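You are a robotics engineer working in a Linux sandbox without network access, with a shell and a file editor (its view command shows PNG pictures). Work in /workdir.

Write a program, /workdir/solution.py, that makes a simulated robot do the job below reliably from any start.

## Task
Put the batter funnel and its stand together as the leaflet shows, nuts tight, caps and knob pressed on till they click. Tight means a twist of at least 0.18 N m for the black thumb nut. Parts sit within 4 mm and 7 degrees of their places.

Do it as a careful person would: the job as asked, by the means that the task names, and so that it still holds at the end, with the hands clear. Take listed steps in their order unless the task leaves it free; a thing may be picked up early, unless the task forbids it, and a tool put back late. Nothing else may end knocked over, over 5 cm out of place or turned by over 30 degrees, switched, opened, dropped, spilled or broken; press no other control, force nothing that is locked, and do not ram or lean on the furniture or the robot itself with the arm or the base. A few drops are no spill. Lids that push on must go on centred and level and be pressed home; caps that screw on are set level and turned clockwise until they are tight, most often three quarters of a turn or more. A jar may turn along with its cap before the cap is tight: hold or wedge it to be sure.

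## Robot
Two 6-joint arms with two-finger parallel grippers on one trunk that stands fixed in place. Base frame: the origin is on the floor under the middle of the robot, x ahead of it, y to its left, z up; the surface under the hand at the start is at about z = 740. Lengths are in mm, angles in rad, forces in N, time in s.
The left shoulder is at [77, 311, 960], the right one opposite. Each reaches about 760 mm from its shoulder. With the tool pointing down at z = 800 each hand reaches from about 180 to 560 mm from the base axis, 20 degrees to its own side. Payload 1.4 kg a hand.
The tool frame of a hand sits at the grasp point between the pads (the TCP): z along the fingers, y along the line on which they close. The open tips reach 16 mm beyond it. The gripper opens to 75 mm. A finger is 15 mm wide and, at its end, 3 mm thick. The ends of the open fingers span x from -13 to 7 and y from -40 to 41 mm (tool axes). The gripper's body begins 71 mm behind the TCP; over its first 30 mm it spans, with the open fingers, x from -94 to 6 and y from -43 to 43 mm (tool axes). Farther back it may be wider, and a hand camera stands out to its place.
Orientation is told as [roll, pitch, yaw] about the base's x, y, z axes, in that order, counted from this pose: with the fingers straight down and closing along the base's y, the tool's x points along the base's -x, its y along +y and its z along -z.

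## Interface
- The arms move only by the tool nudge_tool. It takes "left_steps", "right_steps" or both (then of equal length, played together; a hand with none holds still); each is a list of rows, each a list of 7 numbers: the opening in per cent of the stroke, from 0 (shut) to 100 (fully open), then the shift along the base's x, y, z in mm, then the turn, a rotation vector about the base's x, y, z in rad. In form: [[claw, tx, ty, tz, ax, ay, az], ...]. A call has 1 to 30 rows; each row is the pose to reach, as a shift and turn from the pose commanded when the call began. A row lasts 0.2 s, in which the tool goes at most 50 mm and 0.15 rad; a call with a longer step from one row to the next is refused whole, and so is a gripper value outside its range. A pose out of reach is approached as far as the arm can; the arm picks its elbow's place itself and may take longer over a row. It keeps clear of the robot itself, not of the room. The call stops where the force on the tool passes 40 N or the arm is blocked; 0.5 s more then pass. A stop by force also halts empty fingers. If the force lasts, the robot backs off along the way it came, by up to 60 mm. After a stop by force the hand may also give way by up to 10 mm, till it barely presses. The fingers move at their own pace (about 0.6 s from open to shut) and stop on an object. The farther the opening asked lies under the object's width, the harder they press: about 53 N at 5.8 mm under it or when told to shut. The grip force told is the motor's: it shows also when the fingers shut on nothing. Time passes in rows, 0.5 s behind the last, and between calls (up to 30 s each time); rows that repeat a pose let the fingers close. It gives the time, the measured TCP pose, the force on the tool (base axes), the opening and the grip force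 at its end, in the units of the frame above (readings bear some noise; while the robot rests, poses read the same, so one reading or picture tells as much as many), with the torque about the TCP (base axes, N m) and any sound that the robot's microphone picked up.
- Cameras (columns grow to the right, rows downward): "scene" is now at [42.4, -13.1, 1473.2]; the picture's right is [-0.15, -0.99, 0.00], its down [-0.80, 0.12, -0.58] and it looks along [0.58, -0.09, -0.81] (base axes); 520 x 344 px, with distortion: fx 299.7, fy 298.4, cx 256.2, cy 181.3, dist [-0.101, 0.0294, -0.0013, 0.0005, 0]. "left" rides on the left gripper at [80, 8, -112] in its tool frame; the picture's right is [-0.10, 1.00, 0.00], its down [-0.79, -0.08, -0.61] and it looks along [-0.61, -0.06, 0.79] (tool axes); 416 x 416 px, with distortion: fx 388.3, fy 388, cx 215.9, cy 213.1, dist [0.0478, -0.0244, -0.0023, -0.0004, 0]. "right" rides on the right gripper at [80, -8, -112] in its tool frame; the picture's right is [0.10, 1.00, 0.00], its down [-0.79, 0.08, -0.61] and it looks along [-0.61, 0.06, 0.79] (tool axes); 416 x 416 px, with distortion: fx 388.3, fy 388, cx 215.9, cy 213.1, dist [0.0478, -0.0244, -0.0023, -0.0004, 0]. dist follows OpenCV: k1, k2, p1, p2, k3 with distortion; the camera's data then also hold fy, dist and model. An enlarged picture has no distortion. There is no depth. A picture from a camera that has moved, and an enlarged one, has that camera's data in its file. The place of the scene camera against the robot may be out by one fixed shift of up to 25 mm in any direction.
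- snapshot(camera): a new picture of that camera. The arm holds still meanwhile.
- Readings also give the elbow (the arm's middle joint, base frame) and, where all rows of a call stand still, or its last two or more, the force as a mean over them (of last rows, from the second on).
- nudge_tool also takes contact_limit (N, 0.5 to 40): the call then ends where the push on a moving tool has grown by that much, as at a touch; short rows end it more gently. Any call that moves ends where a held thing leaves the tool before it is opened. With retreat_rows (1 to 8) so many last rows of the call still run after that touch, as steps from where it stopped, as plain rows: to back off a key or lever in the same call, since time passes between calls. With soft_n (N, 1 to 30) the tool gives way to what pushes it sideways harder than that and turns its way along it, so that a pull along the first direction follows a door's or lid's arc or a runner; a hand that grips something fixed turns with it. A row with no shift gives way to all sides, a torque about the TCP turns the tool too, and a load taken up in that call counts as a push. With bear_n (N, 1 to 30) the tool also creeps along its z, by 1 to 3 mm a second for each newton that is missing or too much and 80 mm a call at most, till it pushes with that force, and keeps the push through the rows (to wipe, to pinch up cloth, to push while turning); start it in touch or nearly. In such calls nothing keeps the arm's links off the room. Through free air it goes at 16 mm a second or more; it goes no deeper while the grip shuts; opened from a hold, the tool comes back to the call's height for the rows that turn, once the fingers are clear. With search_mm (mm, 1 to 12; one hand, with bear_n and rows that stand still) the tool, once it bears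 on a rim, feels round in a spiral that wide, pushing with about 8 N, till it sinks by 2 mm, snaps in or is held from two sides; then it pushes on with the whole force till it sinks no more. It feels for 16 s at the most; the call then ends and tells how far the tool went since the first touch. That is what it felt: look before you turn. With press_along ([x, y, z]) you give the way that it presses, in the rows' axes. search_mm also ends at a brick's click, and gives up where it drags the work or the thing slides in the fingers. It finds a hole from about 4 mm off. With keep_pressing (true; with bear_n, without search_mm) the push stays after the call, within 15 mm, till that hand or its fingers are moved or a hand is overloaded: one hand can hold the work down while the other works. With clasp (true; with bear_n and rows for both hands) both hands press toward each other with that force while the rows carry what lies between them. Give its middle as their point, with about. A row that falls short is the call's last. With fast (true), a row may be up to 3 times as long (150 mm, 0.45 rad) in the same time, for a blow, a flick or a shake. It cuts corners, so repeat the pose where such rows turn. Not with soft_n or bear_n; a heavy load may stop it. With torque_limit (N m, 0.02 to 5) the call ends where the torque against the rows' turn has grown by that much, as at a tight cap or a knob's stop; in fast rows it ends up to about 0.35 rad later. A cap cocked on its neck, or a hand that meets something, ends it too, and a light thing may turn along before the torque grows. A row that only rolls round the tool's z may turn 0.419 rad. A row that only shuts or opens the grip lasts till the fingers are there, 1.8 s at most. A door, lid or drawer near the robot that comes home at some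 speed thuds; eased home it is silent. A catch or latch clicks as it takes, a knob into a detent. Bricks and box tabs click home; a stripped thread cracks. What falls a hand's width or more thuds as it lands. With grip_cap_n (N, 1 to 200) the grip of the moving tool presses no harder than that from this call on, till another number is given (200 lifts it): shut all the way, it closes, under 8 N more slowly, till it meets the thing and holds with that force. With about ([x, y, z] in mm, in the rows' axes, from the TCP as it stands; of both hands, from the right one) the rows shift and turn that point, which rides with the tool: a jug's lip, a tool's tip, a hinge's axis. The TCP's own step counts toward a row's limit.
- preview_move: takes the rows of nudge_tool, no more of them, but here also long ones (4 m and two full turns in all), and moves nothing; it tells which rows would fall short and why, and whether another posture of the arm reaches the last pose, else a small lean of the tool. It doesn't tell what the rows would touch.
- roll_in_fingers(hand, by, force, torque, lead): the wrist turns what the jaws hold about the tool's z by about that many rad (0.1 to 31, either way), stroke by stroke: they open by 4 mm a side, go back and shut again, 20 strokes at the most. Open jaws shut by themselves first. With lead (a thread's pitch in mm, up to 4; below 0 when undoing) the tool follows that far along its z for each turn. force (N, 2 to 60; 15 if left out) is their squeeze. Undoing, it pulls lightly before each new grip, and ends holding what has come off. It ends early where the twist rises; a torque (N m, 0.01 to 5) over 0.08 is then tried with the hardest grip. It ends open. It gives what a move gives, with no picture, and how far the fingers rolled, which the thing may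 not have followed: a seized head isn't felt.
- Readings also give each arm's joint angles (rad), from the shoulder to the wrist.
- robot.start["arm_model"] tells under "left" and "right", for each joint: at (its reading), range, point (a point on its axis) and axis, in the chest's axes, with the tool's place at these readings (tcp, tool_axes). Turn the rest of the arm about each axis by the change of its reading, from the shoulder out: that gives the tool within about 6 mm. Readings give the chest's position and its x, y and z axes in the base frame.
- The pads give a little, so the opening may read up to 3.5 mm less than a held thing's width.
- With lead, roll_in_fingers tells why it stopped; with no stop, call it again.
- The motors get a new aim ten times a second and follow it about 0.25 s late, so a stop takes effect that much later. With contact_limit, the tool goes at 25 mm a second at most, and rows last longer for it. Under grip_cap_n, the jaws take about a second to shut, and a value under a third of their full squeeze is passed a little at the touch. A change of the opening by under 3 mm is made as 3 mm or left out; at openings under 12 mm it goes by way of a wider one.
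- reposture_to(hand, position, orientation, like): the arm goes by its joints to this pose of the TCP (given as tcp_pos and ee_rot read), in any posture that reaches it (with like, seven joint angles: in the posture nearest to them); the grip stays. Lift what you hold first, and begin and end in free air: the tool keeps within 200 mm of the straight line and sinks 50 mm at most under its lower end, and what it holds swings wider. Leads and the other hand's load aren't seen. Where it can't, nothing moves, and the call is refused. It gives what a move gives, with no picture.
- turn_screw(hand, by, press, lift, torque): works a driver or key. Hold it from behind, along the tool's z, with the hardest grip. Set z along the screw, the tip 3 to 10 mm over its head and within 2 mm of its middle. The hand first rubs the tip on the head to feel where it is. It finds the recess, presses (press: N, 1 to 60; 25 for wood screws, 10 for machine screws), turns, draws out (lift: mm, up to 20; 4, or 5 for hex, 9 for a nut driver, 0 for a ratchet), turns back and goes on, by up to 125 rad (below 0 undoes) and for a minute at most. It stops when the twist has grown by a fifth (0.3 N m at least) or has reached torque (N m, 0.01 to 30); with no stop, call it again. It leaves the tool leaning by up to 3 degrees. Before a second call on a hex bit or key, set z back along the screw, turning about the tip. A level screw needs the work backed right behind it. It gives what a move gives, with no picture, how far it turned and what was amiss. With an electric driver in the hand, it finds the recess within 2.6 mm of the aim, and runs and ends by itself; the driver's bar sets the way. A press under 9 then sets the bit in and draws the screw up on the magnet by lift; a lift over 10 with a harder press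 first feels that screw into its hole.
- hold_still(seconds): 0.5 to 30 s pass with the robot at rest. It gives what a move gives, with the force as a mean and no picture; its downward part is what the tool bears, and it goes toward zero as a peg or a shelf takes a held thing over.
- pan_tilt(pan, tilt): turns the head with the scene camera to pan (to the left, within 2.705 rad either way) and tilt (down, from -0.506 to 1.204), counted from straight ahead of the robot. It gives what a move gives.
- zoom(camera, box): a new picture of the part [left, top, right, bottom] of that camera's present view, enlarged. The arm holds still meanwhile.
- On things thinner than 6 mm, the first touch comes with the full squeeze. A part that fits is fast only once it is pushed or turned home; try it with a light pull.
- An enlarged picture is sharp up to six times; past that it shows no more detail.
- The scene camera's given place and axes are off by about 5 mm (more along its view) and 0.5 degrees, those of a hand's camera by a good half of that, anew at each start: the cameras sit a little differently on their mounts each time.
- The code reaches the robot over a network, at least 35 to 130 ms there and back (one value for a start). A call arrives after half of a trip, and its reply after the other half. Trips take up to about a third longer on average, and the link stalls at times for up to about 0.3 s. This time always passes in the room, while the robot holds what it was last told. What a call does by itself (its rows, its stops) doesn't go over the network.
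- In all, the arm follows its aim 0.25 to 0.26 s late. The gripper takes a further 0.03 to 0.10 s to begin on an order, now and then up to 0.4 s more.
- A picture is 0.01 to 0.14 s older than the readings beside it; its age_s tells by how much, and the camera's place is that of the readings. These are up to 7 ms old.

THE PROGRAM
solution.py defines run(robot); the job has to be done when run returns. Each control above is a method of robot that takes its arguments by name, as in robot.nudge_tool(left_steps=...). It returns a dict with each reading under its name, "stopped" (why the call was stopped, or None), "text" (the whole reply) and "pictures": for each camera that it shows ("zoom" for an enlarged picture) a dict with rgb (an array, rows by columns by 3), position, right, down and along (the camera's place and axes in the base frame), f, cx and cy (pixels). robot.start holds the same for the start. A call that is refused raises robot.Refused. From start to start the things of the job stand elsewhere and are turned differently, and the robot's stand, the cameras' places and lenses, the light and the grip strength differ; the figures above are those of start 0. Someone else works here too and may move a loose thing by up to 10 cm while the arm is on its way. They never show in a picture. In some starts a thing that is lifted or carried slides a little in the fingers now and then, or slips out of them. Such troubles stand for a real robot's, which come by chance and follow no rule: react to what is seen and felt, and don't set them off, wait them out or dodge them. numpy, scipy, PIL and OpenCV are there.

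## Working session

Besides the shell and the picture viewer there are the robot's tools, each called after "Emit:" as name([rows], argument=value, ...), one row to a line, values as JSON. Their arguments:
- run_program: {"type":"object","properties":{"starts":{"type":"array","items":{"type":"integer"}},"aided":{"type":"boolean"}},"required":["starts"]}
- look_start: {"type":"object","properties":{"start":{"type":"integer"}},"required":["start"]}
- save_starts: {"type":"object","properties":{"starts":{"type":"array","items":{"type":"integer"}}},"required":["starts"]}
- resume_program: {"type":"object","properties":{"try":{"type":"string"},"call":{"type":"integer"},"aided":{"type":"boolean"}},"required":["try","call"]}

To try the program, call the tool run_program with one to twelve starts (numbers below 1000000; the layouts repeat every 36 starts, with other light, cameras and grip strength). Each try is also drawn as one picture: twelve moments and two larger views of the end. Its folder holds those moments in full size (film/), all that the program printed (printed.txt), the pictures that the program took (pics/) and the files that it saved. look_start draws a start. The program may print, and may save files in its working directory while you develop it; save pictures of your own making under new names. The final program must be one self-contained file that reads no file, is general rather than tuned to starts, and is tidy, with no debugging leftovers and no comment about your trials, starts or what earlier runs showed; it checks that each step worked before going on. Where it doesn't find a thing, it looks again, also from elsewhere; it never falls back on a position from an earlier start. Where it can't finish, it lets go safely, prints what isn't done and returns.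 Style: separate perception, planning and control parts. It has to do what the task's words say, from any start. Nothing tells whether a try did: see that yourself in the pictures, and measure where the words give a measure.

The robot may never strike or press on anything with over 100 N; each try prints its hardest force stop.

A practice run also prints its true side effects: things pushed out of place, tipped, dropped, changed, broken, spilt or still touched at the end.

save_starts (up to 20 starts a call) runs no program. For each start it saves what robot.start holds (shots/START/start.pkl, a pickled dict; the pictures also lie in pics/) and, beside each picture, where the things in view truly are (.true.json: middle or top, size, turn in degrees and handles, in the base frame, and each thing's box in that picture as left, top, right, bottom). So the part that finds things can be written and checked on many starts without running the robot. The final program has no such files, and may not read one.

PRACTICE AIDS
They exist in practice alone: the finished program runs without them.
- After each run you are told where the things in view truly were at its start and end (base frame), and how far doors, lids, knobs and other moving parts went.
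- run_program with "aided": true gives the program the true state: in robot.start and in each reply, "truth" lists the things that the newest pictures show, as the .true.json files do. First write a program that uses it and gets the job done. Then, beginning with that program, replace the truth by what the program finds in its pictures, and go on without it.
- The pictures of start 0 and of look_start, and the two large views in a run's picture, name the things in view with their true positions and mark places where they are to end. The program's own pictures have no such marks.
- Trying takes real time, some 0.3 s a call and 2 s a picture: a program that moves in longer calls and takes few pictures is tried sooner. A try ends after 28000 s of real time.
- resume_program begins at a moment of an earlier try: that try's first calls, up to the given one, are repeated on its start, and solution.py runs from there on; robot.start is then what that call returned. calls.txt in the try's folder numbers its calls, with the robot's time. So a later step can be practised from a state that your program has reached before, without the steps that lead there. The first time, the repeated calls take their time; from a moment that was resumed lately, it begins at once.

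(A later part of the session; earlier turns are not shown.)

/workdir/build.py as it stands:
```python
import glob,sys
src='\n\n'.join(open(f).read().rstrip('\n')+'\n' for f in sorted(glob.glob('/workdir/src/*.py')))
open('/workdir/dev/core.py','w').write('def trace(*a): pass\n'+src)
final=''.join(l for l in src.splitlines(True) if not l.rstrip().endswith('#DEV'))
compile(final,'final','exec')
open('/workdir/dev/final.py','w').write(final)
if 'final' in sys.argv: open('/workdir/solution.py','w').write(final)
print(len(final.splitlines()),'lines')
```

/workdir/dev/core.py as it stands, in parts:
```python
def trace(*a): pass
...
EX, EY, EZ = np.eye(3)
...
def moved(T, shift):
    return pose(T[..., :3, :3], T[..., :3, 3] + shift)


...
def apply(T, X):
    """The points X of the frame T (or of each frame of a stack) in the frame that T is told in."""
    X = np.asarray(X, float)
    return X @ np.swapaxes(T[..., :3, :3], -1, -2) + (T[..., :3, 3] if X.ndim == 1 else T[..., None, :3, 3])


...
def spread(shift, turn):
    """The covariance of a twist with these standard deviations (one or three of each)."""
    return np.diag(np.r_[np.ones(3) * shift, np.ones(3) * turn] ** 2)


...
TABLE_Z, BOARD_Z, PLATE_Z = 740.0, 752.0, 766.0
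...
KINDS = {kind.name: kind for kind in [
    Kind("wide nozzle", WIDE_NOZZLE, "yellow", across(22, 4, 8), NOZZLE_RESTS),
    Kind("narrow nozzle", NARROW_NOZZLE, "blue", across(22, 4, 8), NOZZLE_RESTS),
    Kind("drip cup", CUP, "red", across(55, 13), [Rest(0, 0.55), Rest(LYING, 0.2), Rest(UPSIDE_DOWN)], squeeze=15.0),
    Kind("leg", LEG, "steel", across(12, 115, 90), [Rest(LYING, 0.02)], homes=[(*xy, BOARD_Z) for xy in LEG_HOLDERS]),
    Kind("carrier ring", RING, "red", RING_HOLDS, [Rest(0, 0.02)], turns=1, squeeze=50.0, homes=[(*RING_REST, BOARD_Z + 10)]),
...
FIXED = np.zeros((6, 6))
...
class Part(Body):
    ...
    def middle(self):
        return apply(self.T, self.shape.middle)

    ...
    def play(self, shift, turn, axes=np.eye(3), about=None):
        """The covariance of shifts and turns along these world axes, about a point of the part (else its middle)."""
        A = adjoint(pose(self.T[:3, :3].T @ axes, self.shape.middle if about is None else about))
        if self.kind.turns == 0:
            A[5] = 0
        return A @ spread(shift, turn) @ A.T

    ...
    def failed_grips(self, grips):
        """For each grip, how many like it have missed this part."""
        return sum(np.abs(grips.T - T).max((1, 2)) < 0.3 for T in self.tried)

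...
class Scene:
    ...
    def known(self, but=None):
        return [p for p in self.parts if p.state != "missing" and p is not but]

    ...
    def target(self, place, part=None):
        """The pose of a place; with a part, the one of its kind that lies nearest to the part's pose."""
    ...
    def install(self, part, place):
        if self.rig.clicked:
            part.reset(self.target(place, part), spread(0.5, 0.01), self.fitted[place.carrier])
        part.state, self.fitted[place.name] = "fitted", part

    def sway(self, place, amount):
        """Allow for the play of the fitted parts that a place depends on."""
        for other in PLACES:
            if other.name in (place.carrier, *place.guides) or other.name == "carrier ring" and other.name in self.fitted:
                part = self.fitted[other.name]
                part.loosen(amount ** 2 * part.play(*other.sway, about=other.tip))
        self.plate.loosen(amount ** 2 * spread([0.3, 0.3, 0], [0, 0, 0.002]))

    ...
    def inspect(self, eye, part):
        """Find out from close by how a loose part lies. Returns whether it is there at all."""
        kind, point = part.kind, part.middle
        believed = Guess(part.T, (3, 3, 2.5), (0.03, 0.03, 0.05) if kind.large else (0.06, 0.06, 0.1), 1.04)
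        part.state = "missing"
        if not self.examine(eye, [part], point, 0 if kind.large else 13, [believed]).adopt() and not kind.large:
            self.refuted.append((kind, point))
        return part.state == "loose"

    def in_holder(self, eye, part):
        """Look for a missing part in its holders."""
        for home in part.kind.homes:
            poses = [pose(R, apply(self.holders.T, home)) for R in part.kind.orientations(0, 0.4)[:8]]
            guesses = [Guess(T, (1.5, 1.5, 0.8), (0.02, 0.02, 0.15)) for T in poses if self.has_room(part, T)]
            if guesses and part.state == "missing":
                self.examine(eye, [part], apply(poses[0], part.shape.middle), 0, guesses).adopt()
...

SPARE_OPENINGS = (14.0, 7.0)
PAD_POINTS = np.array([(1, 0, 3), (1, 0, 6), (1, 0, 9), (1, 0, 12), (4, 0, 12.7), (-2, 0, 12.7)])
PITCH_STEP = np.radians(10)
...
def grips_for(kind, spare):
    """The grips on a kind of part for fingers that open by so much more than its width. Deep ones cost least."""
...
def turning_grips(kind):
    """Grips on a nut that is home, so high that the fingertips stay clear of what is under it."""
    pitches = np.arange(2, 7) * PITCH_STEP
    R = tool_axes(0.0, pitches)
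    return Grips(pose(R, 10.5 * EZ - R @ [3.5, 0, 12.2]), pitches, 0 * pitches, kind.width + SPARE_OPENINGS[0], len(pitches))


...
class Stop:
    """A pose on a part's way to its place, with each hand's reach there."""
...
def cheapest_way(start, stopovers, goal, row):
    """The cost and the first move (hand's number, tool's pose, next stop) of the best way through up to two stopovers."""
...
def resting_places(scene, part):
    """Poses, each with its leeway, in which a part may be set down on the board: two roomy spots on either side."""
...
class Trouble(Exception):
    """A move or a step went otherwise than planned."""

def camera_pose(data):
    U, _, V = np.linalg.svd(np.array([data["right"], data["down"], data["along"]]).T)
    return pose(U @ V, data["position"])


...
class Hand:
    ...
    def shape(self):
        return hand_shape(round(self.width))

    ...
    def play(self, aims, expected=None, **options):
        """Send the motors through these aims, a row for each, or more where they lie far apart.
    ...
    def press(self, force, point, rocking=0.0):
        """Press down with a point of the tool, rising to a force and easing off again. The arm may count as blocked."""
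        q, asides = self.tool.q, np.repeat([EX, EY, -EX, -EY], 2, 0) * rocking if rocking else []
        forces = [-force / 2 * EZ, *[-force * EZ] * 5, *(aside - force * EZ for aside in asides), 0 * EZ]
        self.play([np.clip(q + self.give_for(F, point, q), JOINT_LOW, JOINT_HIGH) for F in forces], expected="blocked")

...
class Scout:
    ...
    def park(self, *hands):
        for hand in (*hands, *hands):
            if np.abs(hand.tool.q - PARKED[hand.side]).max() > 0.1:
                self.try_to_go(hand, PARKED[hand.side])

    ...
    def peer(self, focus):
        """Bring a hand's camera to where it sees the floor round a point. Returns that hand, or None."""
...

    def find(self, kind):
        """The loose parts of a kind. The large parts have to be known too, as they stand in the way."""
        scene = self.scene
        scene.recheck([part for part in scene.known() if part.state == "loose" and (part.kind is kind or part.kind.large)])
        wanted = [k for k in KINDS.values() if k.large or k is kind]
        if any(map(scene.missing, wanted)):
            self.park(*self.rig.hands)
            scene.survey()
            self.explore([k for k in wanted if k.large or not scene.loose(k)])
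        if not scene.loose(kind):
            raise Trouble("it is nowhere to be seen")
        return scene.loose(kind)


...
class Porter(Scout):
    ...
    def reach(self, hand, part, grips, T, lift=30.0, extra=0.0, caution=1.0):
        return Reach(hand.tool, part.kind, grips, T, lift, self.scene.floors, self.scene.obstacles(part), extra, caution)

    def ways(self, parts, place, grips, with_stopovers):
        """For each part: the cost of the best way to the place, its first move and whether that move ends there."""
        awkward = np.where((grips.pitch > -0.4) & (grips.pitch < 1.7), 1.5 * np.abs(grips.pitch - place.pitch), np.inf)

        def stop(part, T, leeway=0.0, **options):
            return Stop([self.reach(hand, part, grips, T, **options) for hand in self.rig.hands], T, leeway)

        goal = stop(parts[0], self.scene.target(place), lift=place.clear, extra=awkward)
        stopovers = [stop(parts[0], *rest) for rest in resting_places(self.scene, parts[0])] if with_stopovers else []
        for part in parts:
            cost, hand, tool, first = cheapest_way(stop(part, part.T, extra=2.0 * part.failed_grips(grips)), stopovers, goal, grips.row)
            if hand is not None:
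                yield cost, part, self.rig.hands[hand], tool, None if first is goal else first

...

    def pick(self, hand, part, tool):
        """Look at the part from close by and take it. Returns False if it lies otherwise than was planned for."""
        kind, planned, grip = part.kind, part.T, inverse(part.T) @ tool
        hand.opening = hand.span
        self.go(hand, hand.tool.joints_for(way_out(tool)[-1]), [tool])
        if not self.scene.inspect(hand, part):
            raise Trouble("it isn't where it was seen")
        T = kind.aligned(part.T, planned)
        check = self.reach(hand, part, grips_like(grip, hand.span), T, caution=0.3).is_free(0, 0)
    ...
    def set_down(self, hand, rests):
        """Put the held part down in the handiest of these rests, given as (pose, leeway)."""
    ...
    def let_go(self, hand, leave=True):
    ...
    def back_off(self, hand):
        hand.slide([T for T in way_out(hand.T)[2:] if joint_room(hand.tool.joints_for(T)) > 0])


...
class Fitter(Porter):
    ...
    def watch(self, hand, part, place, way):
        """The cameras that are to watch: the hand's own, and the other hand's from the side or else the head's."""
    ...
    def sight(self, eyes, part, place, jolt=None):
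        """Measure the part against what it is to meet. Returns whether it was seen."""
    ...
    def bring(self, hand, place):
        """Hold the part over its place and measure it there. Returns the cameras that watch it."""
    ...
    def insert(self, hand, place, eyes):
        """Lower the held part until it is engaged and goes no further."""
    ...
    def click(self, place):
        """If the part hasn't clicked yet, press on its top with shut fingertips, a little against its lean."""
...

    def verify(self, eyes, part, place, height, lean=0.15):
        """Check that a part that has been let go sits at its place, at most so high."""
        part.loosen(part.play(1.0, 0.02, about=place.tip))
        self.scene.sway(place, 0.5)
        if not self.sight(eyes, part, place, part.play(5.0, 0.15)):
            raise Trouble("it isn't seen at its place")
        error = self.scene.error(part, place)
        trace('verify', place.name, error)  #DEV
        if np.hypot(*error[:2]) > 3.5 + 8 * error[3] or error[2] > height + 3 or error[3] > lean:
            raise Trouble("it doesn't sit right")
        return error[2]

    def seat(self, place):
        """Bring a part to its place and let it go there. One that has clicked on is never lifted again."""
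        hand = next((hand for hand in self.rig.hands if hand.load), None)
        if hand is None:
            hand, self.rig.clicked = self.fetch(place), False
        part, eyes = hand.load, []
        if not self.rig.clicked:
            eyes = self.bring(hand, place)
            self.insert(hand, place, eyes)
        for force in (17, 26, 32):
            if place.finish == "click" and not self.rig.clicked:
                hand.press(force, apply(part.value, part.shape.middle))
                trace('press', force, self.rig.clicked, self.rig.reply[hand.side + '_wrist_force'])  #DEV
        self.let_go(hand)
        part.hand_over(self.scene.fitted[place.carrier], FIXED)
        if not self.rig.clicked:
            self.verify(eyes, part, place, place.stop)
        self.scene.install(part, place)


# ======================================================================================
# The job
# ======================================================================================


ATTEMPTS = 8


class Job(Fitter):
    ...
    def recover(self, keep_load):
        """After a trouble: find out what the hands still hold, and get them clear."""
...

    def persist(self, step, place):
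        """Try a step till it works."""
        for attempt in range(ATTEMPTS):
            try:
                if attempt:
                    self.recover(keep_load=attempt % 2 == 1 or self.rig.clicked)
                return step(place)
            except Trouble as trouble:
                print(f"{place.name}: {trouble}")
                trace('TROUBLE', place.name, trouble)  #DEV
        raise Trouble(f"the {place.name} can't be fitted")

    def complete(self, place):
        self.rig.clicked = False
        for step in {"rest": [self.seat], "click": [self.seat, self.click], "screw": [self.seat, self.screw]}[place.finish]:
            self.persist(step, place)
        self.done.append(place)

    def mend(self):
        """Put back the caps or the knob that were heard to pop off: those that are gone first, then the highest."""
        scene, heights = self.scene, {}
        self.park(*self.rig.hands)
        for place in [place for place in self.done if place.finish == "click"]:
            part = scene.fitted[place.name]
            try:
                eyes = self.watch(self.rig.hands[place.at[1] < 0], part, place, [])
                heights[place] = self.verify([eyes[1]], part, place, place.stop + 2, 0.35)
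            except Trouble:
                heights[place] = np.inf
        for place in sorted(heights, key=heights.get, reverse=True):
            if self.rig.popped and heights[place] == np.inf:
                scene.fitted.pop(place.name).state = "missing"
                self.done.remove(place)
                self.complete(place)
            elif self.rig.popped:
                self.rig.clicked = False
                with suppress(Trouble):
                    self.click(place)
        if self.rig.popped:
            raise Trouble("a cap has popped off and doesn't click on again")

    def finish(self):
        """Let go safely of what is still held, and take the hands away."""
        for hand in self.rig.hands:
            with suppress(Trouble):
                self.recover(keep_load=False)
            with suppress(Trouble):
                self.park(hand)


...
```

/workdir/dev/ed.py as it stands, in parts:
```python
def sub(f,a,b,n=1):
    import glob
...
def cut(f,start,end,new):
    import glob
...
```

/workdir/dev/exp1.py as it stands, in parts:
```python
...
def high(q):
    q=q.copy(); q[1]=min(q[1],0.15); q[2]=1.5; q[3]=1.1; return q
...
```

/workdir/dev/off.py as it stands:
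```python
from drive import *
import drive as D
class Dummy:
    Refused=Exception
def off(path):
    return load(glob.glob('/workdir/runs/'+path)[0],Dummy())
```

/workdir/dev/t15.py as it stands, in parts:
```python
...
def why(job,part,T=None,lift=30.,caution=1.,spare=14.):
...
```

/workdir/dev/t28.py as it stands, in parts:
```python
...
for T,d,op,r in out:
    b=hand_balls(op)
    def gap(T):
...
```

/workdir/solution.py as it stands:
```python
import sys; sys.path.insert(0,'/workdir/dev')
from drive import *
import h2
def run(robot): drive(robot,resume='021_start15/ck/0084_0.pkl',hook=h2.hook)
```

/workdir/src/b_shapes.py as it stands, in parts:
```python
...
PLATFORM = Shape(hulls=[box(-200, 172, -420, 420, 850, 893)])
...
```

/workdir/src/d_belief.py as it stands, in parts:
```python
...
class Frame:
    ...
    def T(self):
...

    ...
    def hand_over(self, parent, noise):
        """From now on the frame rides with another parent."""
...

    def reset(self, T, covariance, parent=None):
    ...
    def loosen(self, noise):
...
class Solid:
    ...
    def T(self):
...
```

```bash
cd /workdir/dev && sed -i 's/    b=hand_balls(op)$/    b=hand_balls(75)/' t28.py && python3 t28.py | cut -c1-420 | sed "s/'front'/f/g; s/'top'/t/g" | tail -22; cd .. && sed -i 's/^PLATFORM = .*/PLATFORM = Shape(hulls=[box(-200, 168, -428, 428, 796, 864)])/' src/b_shapes.py && python3 build.py && cd dev && cat > t29.py <<'E'
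from t15 import *
job=off('021_start15/ck/*_0.pkl'); job.scene.platform.shape=PLATFORM
for p in job.scene.known():
    if p.middle[0]<-125: why(job,p); why(job,p,spare=7.)
E
python3 t29.py
```

```text
184 64
(-83, 33, -81, 17) [(5, f), (6, f)]
(-82, 50, -60, 16) [(-9, t), (-8, t), (-7, f), (-7, t), (-6, f), (-6, t), (-6, t), (-6, t), (-4, f), (-4, f), (-4, t), (-1, f), (-1, f), (0, f), (1, f), (1, f), (1, f), (1, f), (1, t), (1, t), (2, f), (2, f), (2, f), (3, f), (3, f), (3, f), (3, f), (4, f), (4, f),
(-62, 50, -60, 16) [(-2, f), (2, f), (2, f), (5, f)]
(-44, 0, -172, 38) [(-7, t), (-1, f), (0, f)]
(-44, 50, -60, 16) [(1, f), (1, f), (2, f), (4, f), (4, f), (5, f)]
(-42, 47, -44, 13) [(-2, f), (-1, t), (2, f)]
(-39, 45, -31, 9) [(2, f), (2, f)]
(-24, 50, -60, 16) [(0, f), (1, f), (3, f), (4, f), (4, f)]
(-6, 50, -60, 16) [(-2, f), (-2, f), (-1, t), (0, f), (1, f), (1, f), (1, f), (1, f), (1, f), (1, t), (2, f), (2, f), (2, f), (2, f), (2, f), (2, f), (2, f), (2, f), (3, f), (3, f), (3, f), (3, f), (3, f), (3, f), (3, f), (3, f), (3, f), (3, f), (3, 'front
(-4, 33, -81, 17) [(15, f)]
(-3, 47, -44, 13) [(-2, t), (0, f), (2, f), (2, f), (3, f), (4, f), (4, f), (4, f), (4, f), (5, f), (5, f), (6, f)]
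(0, 45, -31, 9) [(1, t), (2, t), (4, f)]
(2, 42, -20, 6) [(4, f), (5, f)]
(3, 41, -11, 4) [(1, f), (6, f)]
(4, 41, -3, 3) [(6, f), (6, f), (6, f)]
(5, 39, 10, 2) [(4, f), (4, f), (5, f)]
(5, 39, 14, 2) [(4, f), (4, f)]
(86, 0, -119, 26) [(-14, f), (-14, t), (-13, t), (-13, t), (-13, t), (-12, f), (-12, f), (-11, t), (-11, t), (-11, t), (-11, t), (-11, t), (-10, f), (-9, f), (-9, f), (-9, f), (-8, f), (-8, t), (-7, f), (-7, t), (-5, f), (-5, f), (-5, f), (-5, f), (-4, f), (-4, f), (-2, f), (-1, 
[-18. -17. -15. -14. -14. -14. -13. -11. -10. -10.  -9.  -9.  -8.  -7.  -6.  -5.  -5.  -4.  -4.  -3.  -2.  -2.  -2.  -2.  -2.  -1.  -0.   0.   0.   1.   1.   2.   2.   2.   3.   3.   3.   3.   3.
   4.   4.   5.   5.   5.   6.   6.   6.   6.   7.   7.   7.   7.   7.   7.   8.   8.   9.   9.   9.   9.   9.  10.  10.  10.]
2706 lines
wide nozzle [-196.3   22.4  749.9] base [ 186.1 -104.1  751. ] tilt 114.0
  left down 6816 joints 1371 floors 34 all 14 pitches [-130, -120]
  right down 6816 joints 1928 floors 41 all 17 pitches [-130, -120]
wide nozzle [-196.3   22.4  749.9] base [ 186.1 -104.1  751. ] tilt 114.0
  left down 6816 joints 1371 floors 36 all 20 pitches [-130, -120]
  right down 6816 joints 1928 floors 47 all 26 pitches [-130, -120]
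narrow nozzle [-194.4 -311.5  749.9] base [ 182.9 -437.9  750.9] tilt 113.0
  left down 6816 joints 43 floors 0 all 0 pitches []
  right down 6816 joints 2297 floors 60 all 34 pitches [-140, -130, -120, -110]
narrow nozzle [-194.4 -311.5  749.9] base [ 182.9 -437.9  750.9] tilt 113.0
  left down 6816 joints 43 floors 0 all 0 pitches []
  right down 6816 joints 2297 floors 96 all 57 pitches [-140, -130, -120, -110, -100, -90, -80, 90, 100, 110, 120, 130]
cap [-140.2  274.5  758.8] base [245.9 147.2 759.9] tilt 0.0
  left down 6048 joints 2399 floors 207 all 170 pitches [-30, -20, -10, 0, 10, 20, 30, 40, 50]
  right down 6048 joints 1757 floors 131 all 106 pitches [-10, 0, 10, 20, 30, 40, 50]
cap [-140.2  274.5  758.8] base [245.9 147.2 759.9] tilt 0.0
  left down 6048 joints 2399 floors 207 all 171 pitches [-30, -20, -10, 0, 10, 20, 30, 40, 50]
  right down 6048 joints 1757 floors 133 all 109 pitches [-20, -10, 0, 10, 20, 30, 40, 50]
cap [-145.    53.9  758.9] base [237.9 -73.3 759.9] tilt 0.0
  left down 6048 joints 1984 floors 154 all 91 pitches [-10, 0, 10, 20, 30, 40, 50]
  right down 6048 joints 2286 floors 188 all 83 pitches [-30, -20, -10, 0, 10, 20, 30, 40, 50]
cap [-145.    53.9  758.9] base [237.9 -73.3 759.9] tilt 0.0
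  left down 6048 joints 1984 floors 154 all 119 pitches [-20, -10, 0, 10, 20, 30, 40, 50]
  right down 6048 joints 2286 floors 189 all 113 pitches [-30, -20, -10, 0, 10, 20, 30, 40, 50]
cap [-170.3  -72.6  750.8] base [ 210.6 -199.4  751.9] tilt 119.0
  left down 6552 joints 950 floors 3 all 0 pitches []
  right down 6552 joints 2473 floors 29 all 0 pitches []
cap [-170.3  -72.6  750.8] base [ 210.6 -199.4  751.9] tilt 119.0
  left down 6552 joints 950 floors 4 all 0 pitches []
  right down 6552 joints 2473 floors 34 all 0 pitches []
spring [-189.4  -91.8  746.9] base [ 191.2 -218.3  748. ] tilt 89.0
  left down 7464 joints 1390 floors 0 all 0 pitches []
  right down 7464 joints 2645 floors 11 all 0 pitches []
spring [-189.4  -91.8  746.9] base [ 191.2 -218.3  748. ] tilt 89.0
  left down 7464 joints 1390 floors 0 all 0 pitches []
  right down 7464 joints 2645 floors 11 all 0 pitches []
```

```bash
cd /workdir && cat src/f_finding.py; grep CHECKPOINT runs/02[1-7]_start11/log.txt | cut -c1-100 | tail -30
```

```text
# ======================================================================================
# Perception: finding things by their colour and outline
# ======================================================================================

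FIXED = np.zeros((6, 6))
COLOURS = ("steel", "red", "yellow", "blue", "black", "coiled")
SEARCHED = (400.0, 640.0)
LEANS = (0.35, 0.7, 1.1, 1.95, 2.35, 2.75)


def chroma(rgb):
    """Each pixel's logarithmic red and blue against its green."""
    logs = np.log(np.asarray(rgb, np.float32) + 6)
    return logs[..., [0, 2]] - logs[..., 1:2]


def colour_cast(rgb):
    """The chroma of grey in a wide view, most of which is the grey room."""
    tints = chroma(cv2.blur(np.asarray(rgb), (5, 5))).reshape(-1, 2)
    cast = np.zeros(2)
    for within in (0.3, 0.15, 0.1):
        cast = np.median(tints[np.abs(tints - cast).max(1) <= max(within, np.abs(tints - cast).max(1).min())], axis=0)
    return cast


def ripple(picture, scale):
    """The contrast of patches of stripes as fine as a spring's coils."""
    grey = np.log(cv2.GaussianBlur(picture.rgb.astype(np.float32).mean(2), (0, 0), max(0.25 * scale, 0.5)) + 6)
    small, large = (cv2.getStructuringElement(cv2.MORPH_ELLIPSE, (int(mm * scale) | 1,) * 2) for mm in (3.6, 6))
    contrast = cv2.morphologyEx(grey, cv2.MORPH_CLOSE, small) - cv2.morphologyEx(grey, cv2.MORPH_OPEN, small)
    return cv2.morphologyEx(cv2.GaussianBlur(contrast, (0, 0), 0.7 * scale), cv2.MORPH_OPEN, large)


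def colour_map(picture, cast, colour):
    """How much each pixel looks like a part of this colour, from -1 to 1."""
    if colour == "coiled":
        contrast = ripple(picture, picture.scale_at(picture.on_level(picture.size / 2, BOARD_Z)[0]))
        return np.clip((contrast - np.median(contrast) - 0.12) / 0.08, -1, 1)
    rgb = cv2.GaussianBlur(picture.rgb, (0, 0), 0.8)
    red, blue = np.moveaxis(chroma(rgb) - cast, -1, 0)
    shade = np.log(rgb.max(2) + 6.0)
    shade = np.percentile(shade, 80) - shade
    likeness = {"red": (red - 0.48) / 0.15,
                "blue": (blue - red - 0.45) / 0.2,
                "yellow": (-blue - 0.78) / 0.15,
                "brass": (-blue - 0.52) / 0.15,
                "black": np.minimum((shade - 0.5 + 1.5 * np.minimum(blue + 0.1, 0)) / 0.2, (0.35 - np.maximum(red, blue)) / 0.1),
                "steel": (0.25 - np.hypot(red, blue)) / 0.1}[colour]
    return np.clip(likeness, -1, 1).astype(np.float32)


def find_board(picture):
    """The pose of the board's middle that best explains the wood colour in a picture, or None."""
    cell = 5.0
    x, y = np.meshgrid(np.arange(50, 950, cell), np.arange(-900, 900, cell), indexing="ij")
    u = picture.project(np.stack([x, y, np.full_like(x, BOARD_Z)], -1)).astype(np.float32)
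    tint = chroma(cv2.GaussianBlur(picture.rgb, (0, 0), 1.0)) @ np.float32([1, -1])
    wood = cv2.remap(np.float32(tint - np.median(tint) > 0.35), u, None, cv2.INTER_LINEAR)
    cells = np.stack(np.meshgrid(np.arange(-260, 261, cell), np.arange(-500, 501, cell), indexing="ij"), -1)
    best = (0.45, None)
    for yaw in np.radians(np.arange(-12, 13, 2)):
        local = cells @ turning(EZ, yaw)[:2, :2]
        plate = (local > PLATE.low[:2]).all(-1) & (local < PLATE.high[:2]).all(-1)
        template = np.float32((np.abs(local) < BOARD_HALF).all(-1) & ~plate)
        _, score, _, (column, row) = cv2.minMaxLoc(cv2.matchTemplate(wood, template, cv2.TM_CCOEFF_NORMED))
        if score > best[0]:
            best = (score, pose(turning(EZ, yaw), [x[row, column] + 260, y[row, column] + 500, 0]))
    return best[1]


def peaks(values, apart, least):
    """The highest local peaks of a map, as (value, [row, column])."""
    at = np.argwhere((values == cv2.dilate(values, np.ones((int(apart) | 1,) * 2))) & (values > least))
    return sorted(zip(values[tuple(at.T)], at), key=lambda peak: -peak[0])[:8]


def values_at(maps, layer, u):
    where = np.rint(u).astype(int)
    return maps[layer, np.clip(where[..., 1], 0, maps.shape[1] - 1), np.clip(where[..., 0], 0, maps.shape[2] - 1)]


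def depths(body, eye, ends):
    back = inverse(body.T)
    return body.shape.meets(apply(back, eye), apply(back, ends))


def misfit(errors):
    return np.log1p((errors * errors).sum(-1) / 150)


class Canvas:
    """A coarse cut-out of a picture round a point, against which drawings of a part are checked."""

    LIGHTS = unit([(0, 0, 1), (1, 0, 0.8), (-1, 0, 0.8), (0, 1, 0.8), (0, -1, 0.8)])

    def __init__(self, scene, picture, cast, kind, point, radius):
        scale = picture.scale_at(point)
        step = max(min(kind.size / 50, 1.6) * scale, 1.0)
        steps = np.arange(-radius * scale, radius * scale, step)
        self.u = picture.project(point) + np.stack(np.meshgrid(steps, steps), -1).reshape(-1, 2)
        self.side, self.grain = len(steps), step / scale
        layers = np.dstack([picture.tones, colour_map(picture, cast, kind.colour), colour_map(picture, cast, "brass")])
        layers = cv2.GaussianBlur(layers, (0, 0), 0.5 * step)[tuple(np.clip(np.rint(self.u), 0, picture.size - 1).astype(int).T[::-1])]
        self.colour, self.brass = layers[:, 3], layers[:, 4]
        self.tones = 25 * layers[:, [3, 3, 3]] if kind.colour == "coiled" else layers[:, :3]
        self.eye = picture.T[:3, 3]
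        self.ends = self.eye + 2000 * picture.rays(self.u)
        floors = np.array([depths(body, self.eye, self.ends) for body in (scene.table, scene.board, scene.plate)])
        self.depth = np.minimum(floors.min(0), 1)
        self.X = self.eye + self.depth[:, None] * (self.ends - self.eye)
        free = (self.depth < 1) & (self.u > 0).all(1) & (self.u < picture.size - 1).all(1)
        free[free] = unhidden(self.X[free], self.eye, scene.coverings())
        self.free = self.blurred(free, 1.2 / self.grain)[:, 0] > 0.95
        faces = 2 * floors.argmin(0) + (np.abs(self.X[:, 2:] - [TABLE_Z, BOARD_Z, PLATE_Z]).min(1) < 1)
        self.backdrop = np.zeros_like(self.tones)
        for face in np.unique(faces):
            shown = (faces == face) & self.free & (self.colour < 0)
            self.backdrop[faces == face] = np.median(self.tones[shown if shown.any() else faces == face], axis=0)

    def blurred(self, layers, sigma=0.8):
        return cv2.GaussianBlur(np.float32(layers).reshape(self.side, self.side, -1), (0, 0), sigma).reshape(len(layers), -1)

    def compare(self, kind, T):
        """Draw the part, lit and coloured as suits the picture best.

        Returns how much misfit that removes (for each square mm), and how well the part's colours lie inside
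        its silhouette and not outside (from -1 to 1).
        """
        shape, back = kind.shape, inverse(T)
        depth = depths(Solid(shape, at=T), self.eye, self.ends)
        shown = depth < self.depth
        X = apply(back, self.eye + depth[shown, None] * (self.ends[shown] - self.eye))
        normals, insert = shape.normals(X), np.hypot(X[:, :1], X[:, 1:2]) < kind.insert
        lit = np.stack([np.ones(len(X))] + [np.sqrt(np.maximum(normals @ way, 0)) * ~shape.blocks(X + 0.3 * normals, X + 300 * way)
                                            for way in self.LIGHTS @ T[:3, :3]], 1)
        layers = np.zeros((len(shown), 9))
        layers[shown, :8] = np.c_[lit * ~insert, lit[:, :2] * insert]
        near = ~shown & (np.linalg.norm(self.X - apply(T, shape.middle), axis=1) < kind.size / 2 + 15)
        layers[near, 8] = np.exp(-np.maximum(shape.distance(apply(back, self.X[near])), 0) / 3)
        layers = self.blurred(layers)
        used = self.free & (layers[:, [0, 6, 8]].sum(1) > 0.03)
        A, wanted = layers[used], (self.tones - self.blurred(self.backdrop * ~shown[:, None]))[used]
        before = after = misfit((self.tones - self.blurred(self.backdrop))[used])
        weights = np.ones(len(A))
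        for _ in range(3):
            B = A.T * weights
            after = misfit(wanted - A @ np.linalg.solve(B @ A + 0.05 * np.eye(9), B @ wanted))
            weights = np.exp(-after)
        self.last = (layers, used, A @ np.linalg.solve(B @ A + 0.05 * np.eye(9), B @ wanted), shown)  #DEV
        cover = self.blurred(np.isfinite(depth), 2.5 / self.grain)[:, 0]
        inside, beside = self.free & shown & (cover > 0.55), self.free & (cover > 0.02) & (cover < 0.15)
        suits = np.where(layers[:, 6] > 0.5, self.brass, self.colour)[inside].sum() / (inside.sum() + 30)
        return (before - after).sum() * self.grain ** 2, (suits - self.colour[beside].sum() / (beside.sum() + 30)) / 2


@dataclass
class Guess:
    """A pose that a part may have, how far off it may be, and how likely it is beforehand (over 1: seen there before).

    Once rated, it has a merit against other guesses, and is sure or not.
    """

    T: np.ndarray
    shift: tuple
    turn: tuple
    odds: float = 1.0
    merit: float = 0.0
    sure: bool = False
    search: object = None

    def adopt(self):
        """If the guess is sure, and there is room and a part left for it, believe that the part lies so."""
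        search = self.search
        part = self.sure and (search.part if search.part.state == "missing" else search.scene.missing(search.kind))
        if part and search.scene.has_room(part, self.T):
            part.state = "loose" if search.fit(self, part).accept(0.35) else "missing"
        return bool(part) and part.state == "loose"


class Search:
    """A picture in which a part is looked for. What known things cover says nothing for or against it."""

    def __init__(self, scene, eye, picture, part):
        self.scene, self.picture, self.part, self.kind = scene, picture, part, part.kind
        self.eye = picture.T[:3, 3]
        grid = np.stack(np.meshgrid(*[np.arange(1.5, n, 4) for n in picture.size]), -1)
        X = picture.on_level(grid.reshape(-1, 2), BOARD_Z)
        free = (picture.depth(X) > 0) & (X[:, 0] > TABLE_EDGE) & (np.abs(X[:, :2]) < SEARCHED).all(1)
        free[free] = unhidden(X[free], self.eye, scene.coverings())
        free = cv2.erode(np.float32(free).reshape(grid.shape[:2]), np.ones((3, 3)))
        self.free = cv2.resize(free, None, fx=4, fy=4)[:picture.size[1], :picture.size[0]]
        self.colours = colour_map(picture, eye.cast, self.kind.colour) * self.free

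    def patches(self):
        """Points, each with its weight, where the picture shows a patch of the part's colour and size."""
        picture, kind = self.picture, self.kind
        evidence, least = np.maximum(self.colours, 0), 0.05 if kind.large else 0.15
        sigma = min(kind.size / 3.5 * picture.scale_at(picture.on_level(picture.size / 2, BOARD_Z)[0]), 70)
        height = max(kind.half_height(turning(EY, rest.tilt)) for rest in kind.rests)
        return [(weight, picture.on_level(at[::-1], BOARD_Z + height)[0])
                for weight, at in peaks(cv2.GaussianBlur(evidence, (0, 0), sigma), 2 * sigma, least)]

    def outlines(self, rest):
        """Points, each with its weight, where the picture shows edges like those of the part in this rest."""
        picture, kind = self.picture, self.kind
        middle = picture.on_level(picture.size / 2, BOARD_Z + kind.half_height(turning(EY, rest.tilt)))[0]
        scale = picture.scale_at(middle)
        shrink = int(np.clip(2 ** np.round(np.log2(2.5 * scale)), 1, 8))
        steps = np.arange(-170, 171, 4.0)
        shifts = np.stack(np.meshgrid(steps, steps, [0.0]), -1).reshape(-1, 1, 3)
        maps = picture.edge_maps(shrink)
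        maps = (maps - maps.mean(0)) * cv2.resize(self.free, maps.shape[:0:-1])
        maps = np.pad(maps, ((0, 0), (1, 1), (1, 1)))
        worth = 0
        for R in kind.orientations(rest.tilt, 0.16)[::1 if kind.turns == 0 else 3]:
            T = kind.centred(R, middle)
            rows = visible_edges(picture, Solid(kind.shape, at=T), [], kind.size * scale / 12)
            if len(rows) >= 12:
                u = picture.project(apply(T, rows[:, :3]) + shifts)
                edges = values_at(maps, directions(edge_geometry(picture, T, rows)[1]), (u + 0.5) / shrink + 0.5)
                worth = np.maximum(worth, edges.mean(1))
        worth = np.float32(worth + 0 * shifts[:, 0, 0]).reshape(len(steps), -1)
        return [(weight, middle + [*steps[at[::-1]], 0]) for weight, at in peaks(worth, 20, 0.06)]

    def on_sight_line(self, point, z):
        return self.eye + (point - self.eye) * (z - self.eye[2]) / (point[2] - self.eye[2])

    def outline(self, T):
        """The edge samples of the part in a pose: their pixels and normals, and which of them bound its silhouette."""
        picture, shape = self.picture, self.kind.shape
        spacing = max(self.kind.size * picture.scale_at(apply(T, shape.middle)) / 25, 3)
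        rows = visible_edges(picture, Solid(shape, at=T), [], spacing)
        u, normals, _ = edge_geometry(picture, T, rows)
        eye, beside = apply(inverse(T), self.eye), rows[:, :3] + 1.5 * rows[:, 6:9]
        return u, normals, (rows[:, 9] > 0) & ~shape.blocks(2 * beside - eye, eye)

    def slide(self, R, point, reach):
        """The best match of the part's edges, with these axes, near a point's sight line: its worth and middle."""
        point = self.on_sight_line(point, self.scene.floor_at(point) + self.kind.half_height(R))
        (u, normals, bounds), scale = self.outline(self.kind.centred(R, point)), self.picture.scale_at(point)
        if bounds.sum() < 12:
            return -np.inf, point
        shrink = int(np.clip(2 ** np.round(np.log2(scale * np.clip(self.kind.size / 25, 0.9, 3.5))), 1, 8))
        steps = np.arange(-int(reach * scale / shrink), int(reach * scale / shrink) + 1) * shrink
        shifts = np.stack(np.meshgrid(steps, steps), -1).reshape(-1, 1, 2)
        edges = values_at(self.picture.edge_maps(shrink), directions(normals), (u + shifts + 0.5) / shrink - 0.5)
        inside, outside = (values_at(self.colours[None], 0, (u + side * (1.3 * scale + 1) * normals)[bounds] + shifts)
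                           for side in (-1, 1))
        worth = edges.mean(1) + 0.2 * (inside - outside).mean(1) * (self.kind.colour != "steel")
        best = worth.argmax()
        return worth[best], self.picture.on_level(self.picture.project(point) + shifts[best, 0], point[2])[0]

    def level_guesses(self, R, point):
        kind, guesses = self.kind, []
        for floor in (PLATE_Z, BOARD_Z, TABLE_Z):
            middle = self.on_sight_line(point, floor + kind.half_height(R))
            if floor in self.scene.floor_at(middle + 2.5 * np.array([EX, -EX, EY, -EY])):
                askew = kind.large and kind.half_height(R) < 60
                doubts = ((5, 5, 4), (0.05, 0.05, 0.08)) if askew else ((2.5, 2.5, 0.6), (0.015, 0.015, 0.2))
                guesses.append(Guess(kind.centred(R, middle), *doubts, 1.0 if R[2, 2] > 0.9 else 0.96))
        return guesses

    def leaning_guesses(self, R, point):
        """The pose with these axes that has one side on a step and the other on the floor below, if there is one."""
        skin = (self.kind.shape.skin - self.kind.shape.middle) @ R.T
        middles = np.array([self.on_sight_line(point, z + self.kind.half_height(R)) for z in (TABLE_Z, BOARD_Z)])
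        floors = self.scene.floor_at(middles[:, None] + skin)
        gaps = np.where(floors > floors.min(1, keepdims=True), middles[:, None, 2] + skin[:, 2] - floors, np.inf).min(1)
        fits = (np.abs(gaps) < 4.5) & (floors.min(1) == (TABLE_Z, BOARD_Z))
        return [Guess(self.kind.centred(R, middle), (1.5, 1.5, 1.5), (0.14, 0.14, 0.2), 0.93) for middle in middles[fits]]

    def guesses(self, point, reach):
        """The likeliest poses of a part that shows near this point."""
        kind, step = self.kind, np.clip(16 / self.kind.size, 0.1, 0.4)
        around = point + (kind.size / 2 + 18) * np.array([EX, -EX, EY, -EY])
        families = [([rest.tilt], self.level_guesses, 8 if kind.turns else 3) for rest in kind.rests]
        if not kind.large and np.ptp(self.scene.floor_at(around)) > 0:
            families.append((LEANS, self.leaning_guesses, 4))
        guesses = []
        for tilts, settle, count in families:
            slid = [(*self.slide(R, point, reach), R) for tilt in tilts for R in kind.orientations(tilt, step)]
            slid = sorted((s for s in slid if s[0] > 0.1), key=lambda s: -s[0])
            taken = []
            for _, middle, R in slid[:30]:
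                if len(taken) < count and all(self.differ(R, other) for other in taken) and settle(R, middle):
                    taken.append(R)
                    guesses += settle(R, middle)
        return guesses

    def differ(self, A, B):
        return ((A @ self.kind.symmetries[:, :3, :3]) * B).sum((1, 2)).max() < 1 + 2 * np.cos(0.28)

    def fit(self, guess, part):
        part.lay(guess.T, guess.shift, guess.turn)
        return match(self.picture, [part], self.scene.blockers())

    def weakest_side(self, T):
        """The share of edges found on that side of the part's silhouette where it is least."""
        u, normals, bounds = self.outline(T)
        hits = edge_hits(*self.picture.nearest_edges(u, normals, 2.5), self.picture.scale_at(T[:3, 3]))
        angles = np.arange(8) * np.pi / 4
        sides = (normals @ [np.cos(angles), np.sin(angles)] > 0.7).T & bounds & (values_at(self.free[None], 0, u) > 0)
        return min((hits[side].mean() for side in sides if side.sum() >= 3), default=1.0)

    def share_in_view(self, T, fit):
        shape, eye = self.kind.shape, apply(inverse(T), self.eye)
        rows = shape.edges(eye, 2.0)
        return fit.length / (2.0 * (~shape.blocks(rows[:, :3] + 0.25 * rows[:, 6:9], eye)).sum())

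    def rate(self, guess, canvas):
        """Fit the part's edges from a guess on, and tell how well that explains the picture.

        Bare steel mirrors its surroundings, so only its edges count.
        """
        fit, belief, picture, kind = self.fit(guess, self.part), self.part.belief, self.picture, self.kind
        saved = belief.save()
        belief.restore(saved, fit.change)
        T = picture.T @ inverse(picture.camera.T) @ self.part.T
        belief.restore(saved)
        self.part.state, guess.search = "missing", self
        if fit.length > 1.2 * kind.size and self.scene.has_room(self.part, T):
            if kind.colour == "steel":
                guess.merit = fit.score * guess.odds
                guess.sure = fit.score > 0.45 if guess.odds > 1 else self.share_in_view(T, fit) > 0.55 and (
                    fit.score > 0.75 or fit.score > 0.55 and self.weakest_side(T) > 0.25)
                guess.notes = (fit.score, self.weakest_side(T), self.share_in_view(T, fit))  #DEV
            else:
                gain, colour = canvas.compare(kind, T)
                guess.merit = gain * guess.odds * (1 + (0.2 if picture.camera is self.scene.rig.head else 0.6) * fit.score) * (1 + 0.3 * colour)
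                guess.sure = fit.score > 0.4 and colour > 0.45
                guess.notes = (fit.score, colour, gain / kind.size ** 2)  #DEV
            guess.fitted = T  #DEV
        return guess
runs/021_start11/log.txt:[72 88s] CHECKPOINT 0 real 114 cpu 48
runs/021_start11/log.txt:[114 120s] CHECKPOINT 1 real 156 cpu 52
runs/021_start11/log.txt:[230 203s] CHECKPOINT 2 real 271 cpu 69
runs/021_start11/log.txt:[305 260s] CHECKPOINT end real 353 cpu 87
runs/022_start11/log.txt:[305 260s] CHECKPOINT 3 real 218 cpu 1
runs/022_start11/log.txt:[371 313s] CHECKPOINT 4 real 293 cpu 7
runs/022_start11/log.txt:[412 343s] CHECKPOINT 5 real 339 cpu 9
runs/022_start11/log.txt:[458 388s] CHECKPOINT 6 real 395 cpu 12
runs/022_start11/log.txt:[496 421s] CHECKPOINT 7 real 447 cpu 16
runs/025_start11/log.txt:[305 260s] CHECKPOINT 3 real 0 cpu 0
runs/025_start11/log.txt:[364 305s] CHECKPOINT 4 real 64 cpu 3
runs/025_start11/log.txt:[407 338s] CHECKPOINT 5 real 109 cpu 6
runs/025_start11/log.txt:[452 383s] CHECKPOINT 6 real 168 cpu 8
runs/025_start11/log.txt:[495 419s] CHECKPOINT 7 real 222 cpu 12
runs/025_start11/log.txt:[546 471s] CHECKPOINT 8 real 289 cpu 16
runs/025_start11/log.txt:[595 519s] CHECKPOINT 9 real 366 cpu 19
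runs/026_start11/log.txt:[595 519s] CHECKPOINT 9 real 330 cpu 1
runs/026_start11/log.txt:[679 616s] CHECKPOINT 10 real 458 cpu 15
runs/027_start11/log.txt:[679 616s] CHECKPOINT 10 real 95 cpu 0
runs/027_start11/log.txt:[719 658s] CHECKPOINT 11 real 152 cpu 3
runs/027_start11/log.txt:[761 694s] CHECKPOINT 12 real 202 cpu 5
runs/027_start11/log.txt:[808 739s] CHECKPOINT 13 real 268 cpu 8
runs/027_start11/log.txt:[847 786s] CHECKPOINT 14 real 341 cpu 11
runs/027_start11/log.txt:[1125 1229s] CHECKPOINT 15 real 1481 cpu 25
runs/027_start11/log.txt:[1672 2022s] CHECKPOINT 16 real 3903 cpu 47
runs/027_start11/log.txt:[1753 2116s] CHECKPOINT end real 4068 cpu 52
```

```bash
cd /workdir && cat dev/ed.py && cat > /tmp/e.py <<'E'
import sys; sys.path.insert(0,'/workdir/dev')
from ed import *
cut('j','    def ways(self, parts, place, grips, with_stopovers):','    def pick(self, hand, part, tool):','''    def ways(self, parts, place, grips, with_stopovers, caution):
        """For each part: the cost of the best way to the place, its first move and the stopover where that ends."""
        awkward = np.where((grips.pitch > -0.4) & (grips.pitch < 1.7), 1.5 * np.abs(grips.pitch - place.pitch), np.inf)

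        def stop(part, T, leeway=0.0, **options):
            reaches = [self.reach(hand, part, grips, T, caution=caution, **options) for hand in self.rig.hands]
            return Stop(reaches, T, leeway)

        goal = stop(parts[0], self.scene.target(place), lift=place.clear, extra=awkward)
        stopovers = [stop(parts[0], *rest) for rest in resting_places(self.scene, parts[0])] if with_stopovers else []
        for part in parts:
            start = stop(part, part.T, extra=2.0 * part.failed_grips(grips))
            cost, hand, tool, first = cheapest_way(start, stopovers, goal, grips.row)
            if hand is not None:
                yield cost, part, self.rig.hands[hand], tool, None if first is goal else first

    def plan(self, parts, place):
        """The part to take, the hand and the tool's pose for it, and the stopover if it can't go straight home."""
        for with_stopovers, spare, caution in LEVELS_OF_CARE:
            grips = grips_for(parts[0].kind, spare)
            ways = list(self.ways(parts, place, grips, with_stopovers, caution))
            if ways:
                cost, part, hand, tool, stopover = min(ways, key=lambda way: way[0])
                trace('plan', part.kind.name, hand.side, cost, np.degrees(np.arccos(-tool[2, 2])).round(), spare, caution, stopover is None, part.middle, np.degrees(np.arccos(part.T[2, 2].clip(-1, 1))).round())  #DEV
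                hand.span = grips.opening
                return part, hand, tool, stopover
        for part in parts:
            self.study(part)
        raise Trouble("no hand can bring it to its place")

    def fetch(self, place):
        """Get a part for this place into a hand; one that lies askew at the place comes first. Returns that hand."""
        for _ in range(8):
            parts = self.find(KINDS[place.kind])
            parts = [part for part in parts if np.linalg.norm(self.scene.error(part, place)[:3]) < 20] or parts
            part, hand, tool, stopover = self.plan(parts, place)
            if self.pick(hand, part, tool):
                if stopover is None:
                    return hand
                self.set_down(hand, [(stopover.T, stopover.leeway)])
        raise Trouble("it can't be taken as its place needs")

''')
sub('j','''    def find(self, kind):''','''    def study(self, part):
        """Check from close by how a loose part and its neighbours lie."""
        hand = self.peer(part.middle * [1, 1, 0] + BOARD_Z * EZ)
        for other in self.scene.known() if hand else []:
            if other.state == "loose" and np.linalg.norm(other.middle - part.middle) < 60:
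                self.scene.inspect(hand, other)

    def find(self, kind):''')
sub('h','SPARE_OPENINGS = (14.0, 7.0)\n','''SPARE_OPENING = 14.0
# Each level tells whether stopovers are allowed, how much wider than the part the fingers open, and the caution.
LEVELS_OF_CARE = ((False, 14.0, 1.0), (False, 7.0, 1.0), (True, 14.0, 1.0), (True, 7.0, 1.0), (True, 6.0, 0.6))
''')
sub('h','SPARE_OPENINGS[0]','SPARE_OPENING')
cut('j','    def verify(self, eyes, part, place, height, lean=0.15):','# ======================================================================================\n# The job','''    def verify(self, eyes, part, place, height, lean=0.15):
        """Check that a part that has been let go sits at its place, at most so high. Returns its height there."""
        part.loosen(part.play(1.0, 0.02, about=place.tip))
        self.scene.sway(place, 0.5)
        if not self.sight(eyes, part, place, part.play(5.0, 0.15)):
            raise Gone("it isn't seen at its place")
        error = self.scene.error(part, place)
        trace('verify', place.name, error)  #DEV
        if np.hypot(*error[:2]) > 3.5 + 8 * error[3] or error[2] > height + 3 or error[3] > lean:
            raise Trouble("it doesn't sit right")
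        return error[2]

    def reconsider(self, place):
        """Look from two new sides at a part that was left at its place, and return how high it sits.

        If it lies askew or has gone, it no longer counts as fitted, and the height is infinite.
        """
        scene, part = self.scene, self.scene.fitted[place.name]
        self.park(*self.rig.hands)
        eyes = list(dict.fromkeys(self.watch(hand, part, place, [])[1] for hand in self.rig.hands))
        for start in (part.T, moved(scene.target(place, part), place.stop / 2 * EZ)):
            part.reset(start, part.play(1.5, 0.03, about=place.tip), scene.fitted[place.carrier])
            try:
                return self.verify(eyes, part, place, place.stop + 1, 0.3 if place.finish == "click" else 0.15)
            except Trouble as trouble:
                part.state = "missing" if isinstance(trouble, Gone) else "loose"
            if part.state == "loose":
                break
            part.state = "fitted" if start is part.T else part.state
        del scene.fitted[place.name]
        return np.inf

    def seat(self, place):
        """Bring a part to its place and let it go there. One that has clicked on is never lifted again."""
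        hand = next((hand for hand in self.rig.hands if hand.load), None)
        if hand is None:
            hand, self.rig.clicked = self.fetch(place), False
        part, eyes = hand.load, []
        if not self.rig.clicked:
            eyes = self.bring(hand, place)
            self.insert(hand, place, eyes)
        for force in (17, 26, 32):
            if place.finish == "click" and not self.rig.clicked:
                hand.press(force, apply(part.value, part.shape.middle))
                trace('press', force, self.rig.clicked, self.rig.reply[hand.side + '_wrist_force'])  #DEV
        self.let_go(hand, leave=False)
        self.scene.install(part, place)
        self.back_off(hand)
        if not self.rig.clicked:
            self.verify(eyes, part, place, place.stop)


''')
sub('j','''        for start in (part.T, moved(scene.target(place, part), place.stop / 2 * EZ)):
            part.reset(start, part.play(1.5, 0.03, about=place.tip), scene.fitted[place.carrier])
            try:
                return self.verify(eyes, part, place, place.stop + 1, 0.3 if place.finish == "click" else 0.15)
            except Trouble as trouble:
                part.state = "missing" if isinstance(trouble, Gone) else "loose"
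            if part.state == "loose":
                break
            part.state = "fitted" if start is part.T else part.state
        del scene.fitted[place.name]
        return np.inf
''','''        state = "missing"
        for start in (moved(scene.target(place, part), place.stop / 2 * EZ), part.T):
            if state == "missing":
                part.reset(start, part.play(1.5, 0.03, about=place.tip), scene.fitted[place.carrier])
                try:
                    return self.verify(eyes, part, place, place.stop + 1, 0.3 if place.finish == "click" else 0.15)
                except Trouble as trouble:
                    state = "missing" if isinstance(trouble, Gone) else "loose"
        scene.fitted.pop(place.name).state = state
        return np.inf
''')
sub('i','''def camera_pose(data):''','''class Gone(Trouble):
    """A part isn't where it was left."""


def camera_pose(data):''')
sub('g','''        if self.rig.clicked:
            part.reset(self.target(place, part), spread(0.5, 0.01), self.fitted[place.carrier])
''','''        part.hand_over(self.fitted[place.carrier], FIXED)
        if self.rig.clicked:
            part.reset(self.target(place, part), spread(0.5, 0.01), self.fitted[place.carrier])
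''')
cut('j','    def persist(self, step, place):','    def finish(self):','''    def complete(self, place):
        """Fit a part, and try again after each trouble from where the work then stands."""
        self.rig.clicked = False
        for attempt in range(ATTEMPTS):
            try:
                if attempt:
                    self.recover(keep_load=attempt % 2 == 1 or self.rig.clicked)
                    if place.name in self.scene.fitted and not self.rig.clicked:
                        self.reconsider(place)
                if place.name not in self.scene.fitted:
                    self.seat(place)
                if place.finish != "rest":
                    (self.click if place.finish == "click" else self.screw)(place)
                self.done.append(place)
                return
            except Trouble as trouble:
                print(f"{place.name}: {trouble}")
                trace('TROUBLE', place.name, trouble)  #DEV
        raise Trouble(f"the {place.name} can't be fitted")

    def mend(self):
        """Put back the caps or the knob that were heard to pop off: those that are gone first, then the highest."""
        heights = {place: self.reconsider(place) for place in self.done if place.finish == "click"}
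        for place in sorted(heights, key=heights.get, reverse=True):
            self.rig.clicked = False
            if heights[place] == np.inf:
                self.done.remove(place)
                self.complete(place)
            elif self.rig.popped:
                with suppress(Trouble):
                    self.click(place)
        if self.rig.popped:
            raise Trouble("a cap has popped off and doesn't click on again")

''')
E
python3 /tmp/e.py && python3 build.py && sed -n 1,95p src/d_belief.py
```

```text
def sub(f,a,b,n=1):
    import glob
    f=glob.glob('/workdir/src/'+f+'*')[0]; s=open(f).read(); assert s.count(a)>=1,(f,a); assert n==0 or s.count(a)==n,(s.count(a),a); open(f,'w').write(s.replace(a,b))
def cut(f,start,end,new):
    import glob
    f=glob.glob('/workdir/src/'+f+'*')[0]; s=open(f).read(); a=s.index(start); b=s.index(end,a) if end else len(s); open(f,'w').write(s[:a]+new+s[b:])
2740 lines
# ======================================================================================
# Perception: what is believed about arms, cameras and parts (one Kalman filter)
# ======================================================================================


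class Belief:
    """The estimates of all quantities that pictures can correct, with their joint covariance."""

    def __init__(self):
        self.P = np.zeros((0, 0))
        self.members = []

    def enlist(self, member, covariance):
        start = len(self.P)
        self.P = np.pad(self.P, (0, len(covariance)))
        self.P[start:, start:] = covariance
        self.members.append(member)
        return slice(start, len(self.P))

    def save(self):
        return [m.value for m in self.members]

    def restore(self, saved, change=None):
        for member, value in zip(self.members, saved):
            member.value = value if change is None else member.changed(value, change[member.at])

    def redefine(self, at, rows, noise):
        """Make the errors at this place a linear function of all present errors, plus noise."""
        cross = rows @ self.P
        own = cross @ rows.T + noise
        self.P[at, :], self.P[:, at] = cross, cross.T
        self.P[at, at] = own


class Frame:
    """A pose relative to a parent frame (or the world), corrected by a twist in its own axes."""

    def __init__(self, belief, value, covariance, parent=None):
        self.belief, self.value, self.parent = belief, value, parent
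        self.at = belief.enlist(self, covariance)

    @staticmethod
    def changed(value, twist):
        return value @ small_pose(twist)

    @property
    def T(self):
        return self.value if self.parent is None else self.parent.T @ self.value

    def sensitivity(self):
        """The frame's twist in the world for each error of the belief."""
        M = np.zeros((6, len(self.belief.P))) if self.parent is None else self.parent.sensitivity()
        M[:, self.at] += adjoint(self.T)
        return M

    def relative_to(self, other):
        """The twist of this frame against another, in its own axes, for each error of the belief."""
        M = self.sensitivity() if other is None else self.sensitivity() - other.sensitivity()
        return adjoint(inverse(self.T)) @ M

    def doubt(self, other, point=(0, 0, 0)):
        """The covariance of a point of this frame against another frame, in the world's axes."""
        Z = self.T[:3, :3] @ np.c_[np.eye(3), -skew(point)] @ self.relative_to(other)
        return Z @ self.belief.P @ Z.T

    def hand_over(self, parent, noise):
        """From now on the frame rides with another parent."""
        T = self.T
        self.belief.redefine(self.at, self.relative_to(parent), noise)
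        self.parent, self.value = parent, T if parent is None else inverse(parent.T) @ T

    def reset(self, T, covariance, parent=None):
        self.belief.redefine(self.at, np.zeros((6, len(self.belief.P))), covariance)
        self.parent, self.value = parent, T if parent is None else inverse(parent.T) @ T

    def loosen(self, noise):
        self.belief.P[self.at, self.at] += noise


class Body(Frame):
    def __init__(self, belief, shape, value, covariance, parent=None):
        super().__init__(belief, value, covariance, parent)
        self.shape = shape


class Solid:
    """A shape that pictures don't correct: it rides with a frame or stands in the world."""

    def __init__(self, shape, frame=None, at=np.eye(4)):
        self.shape, self.frame, self.at = shape, frame, at

    @property
    def T(self):
        return self.at if self.frame is None else self.frame.T
```

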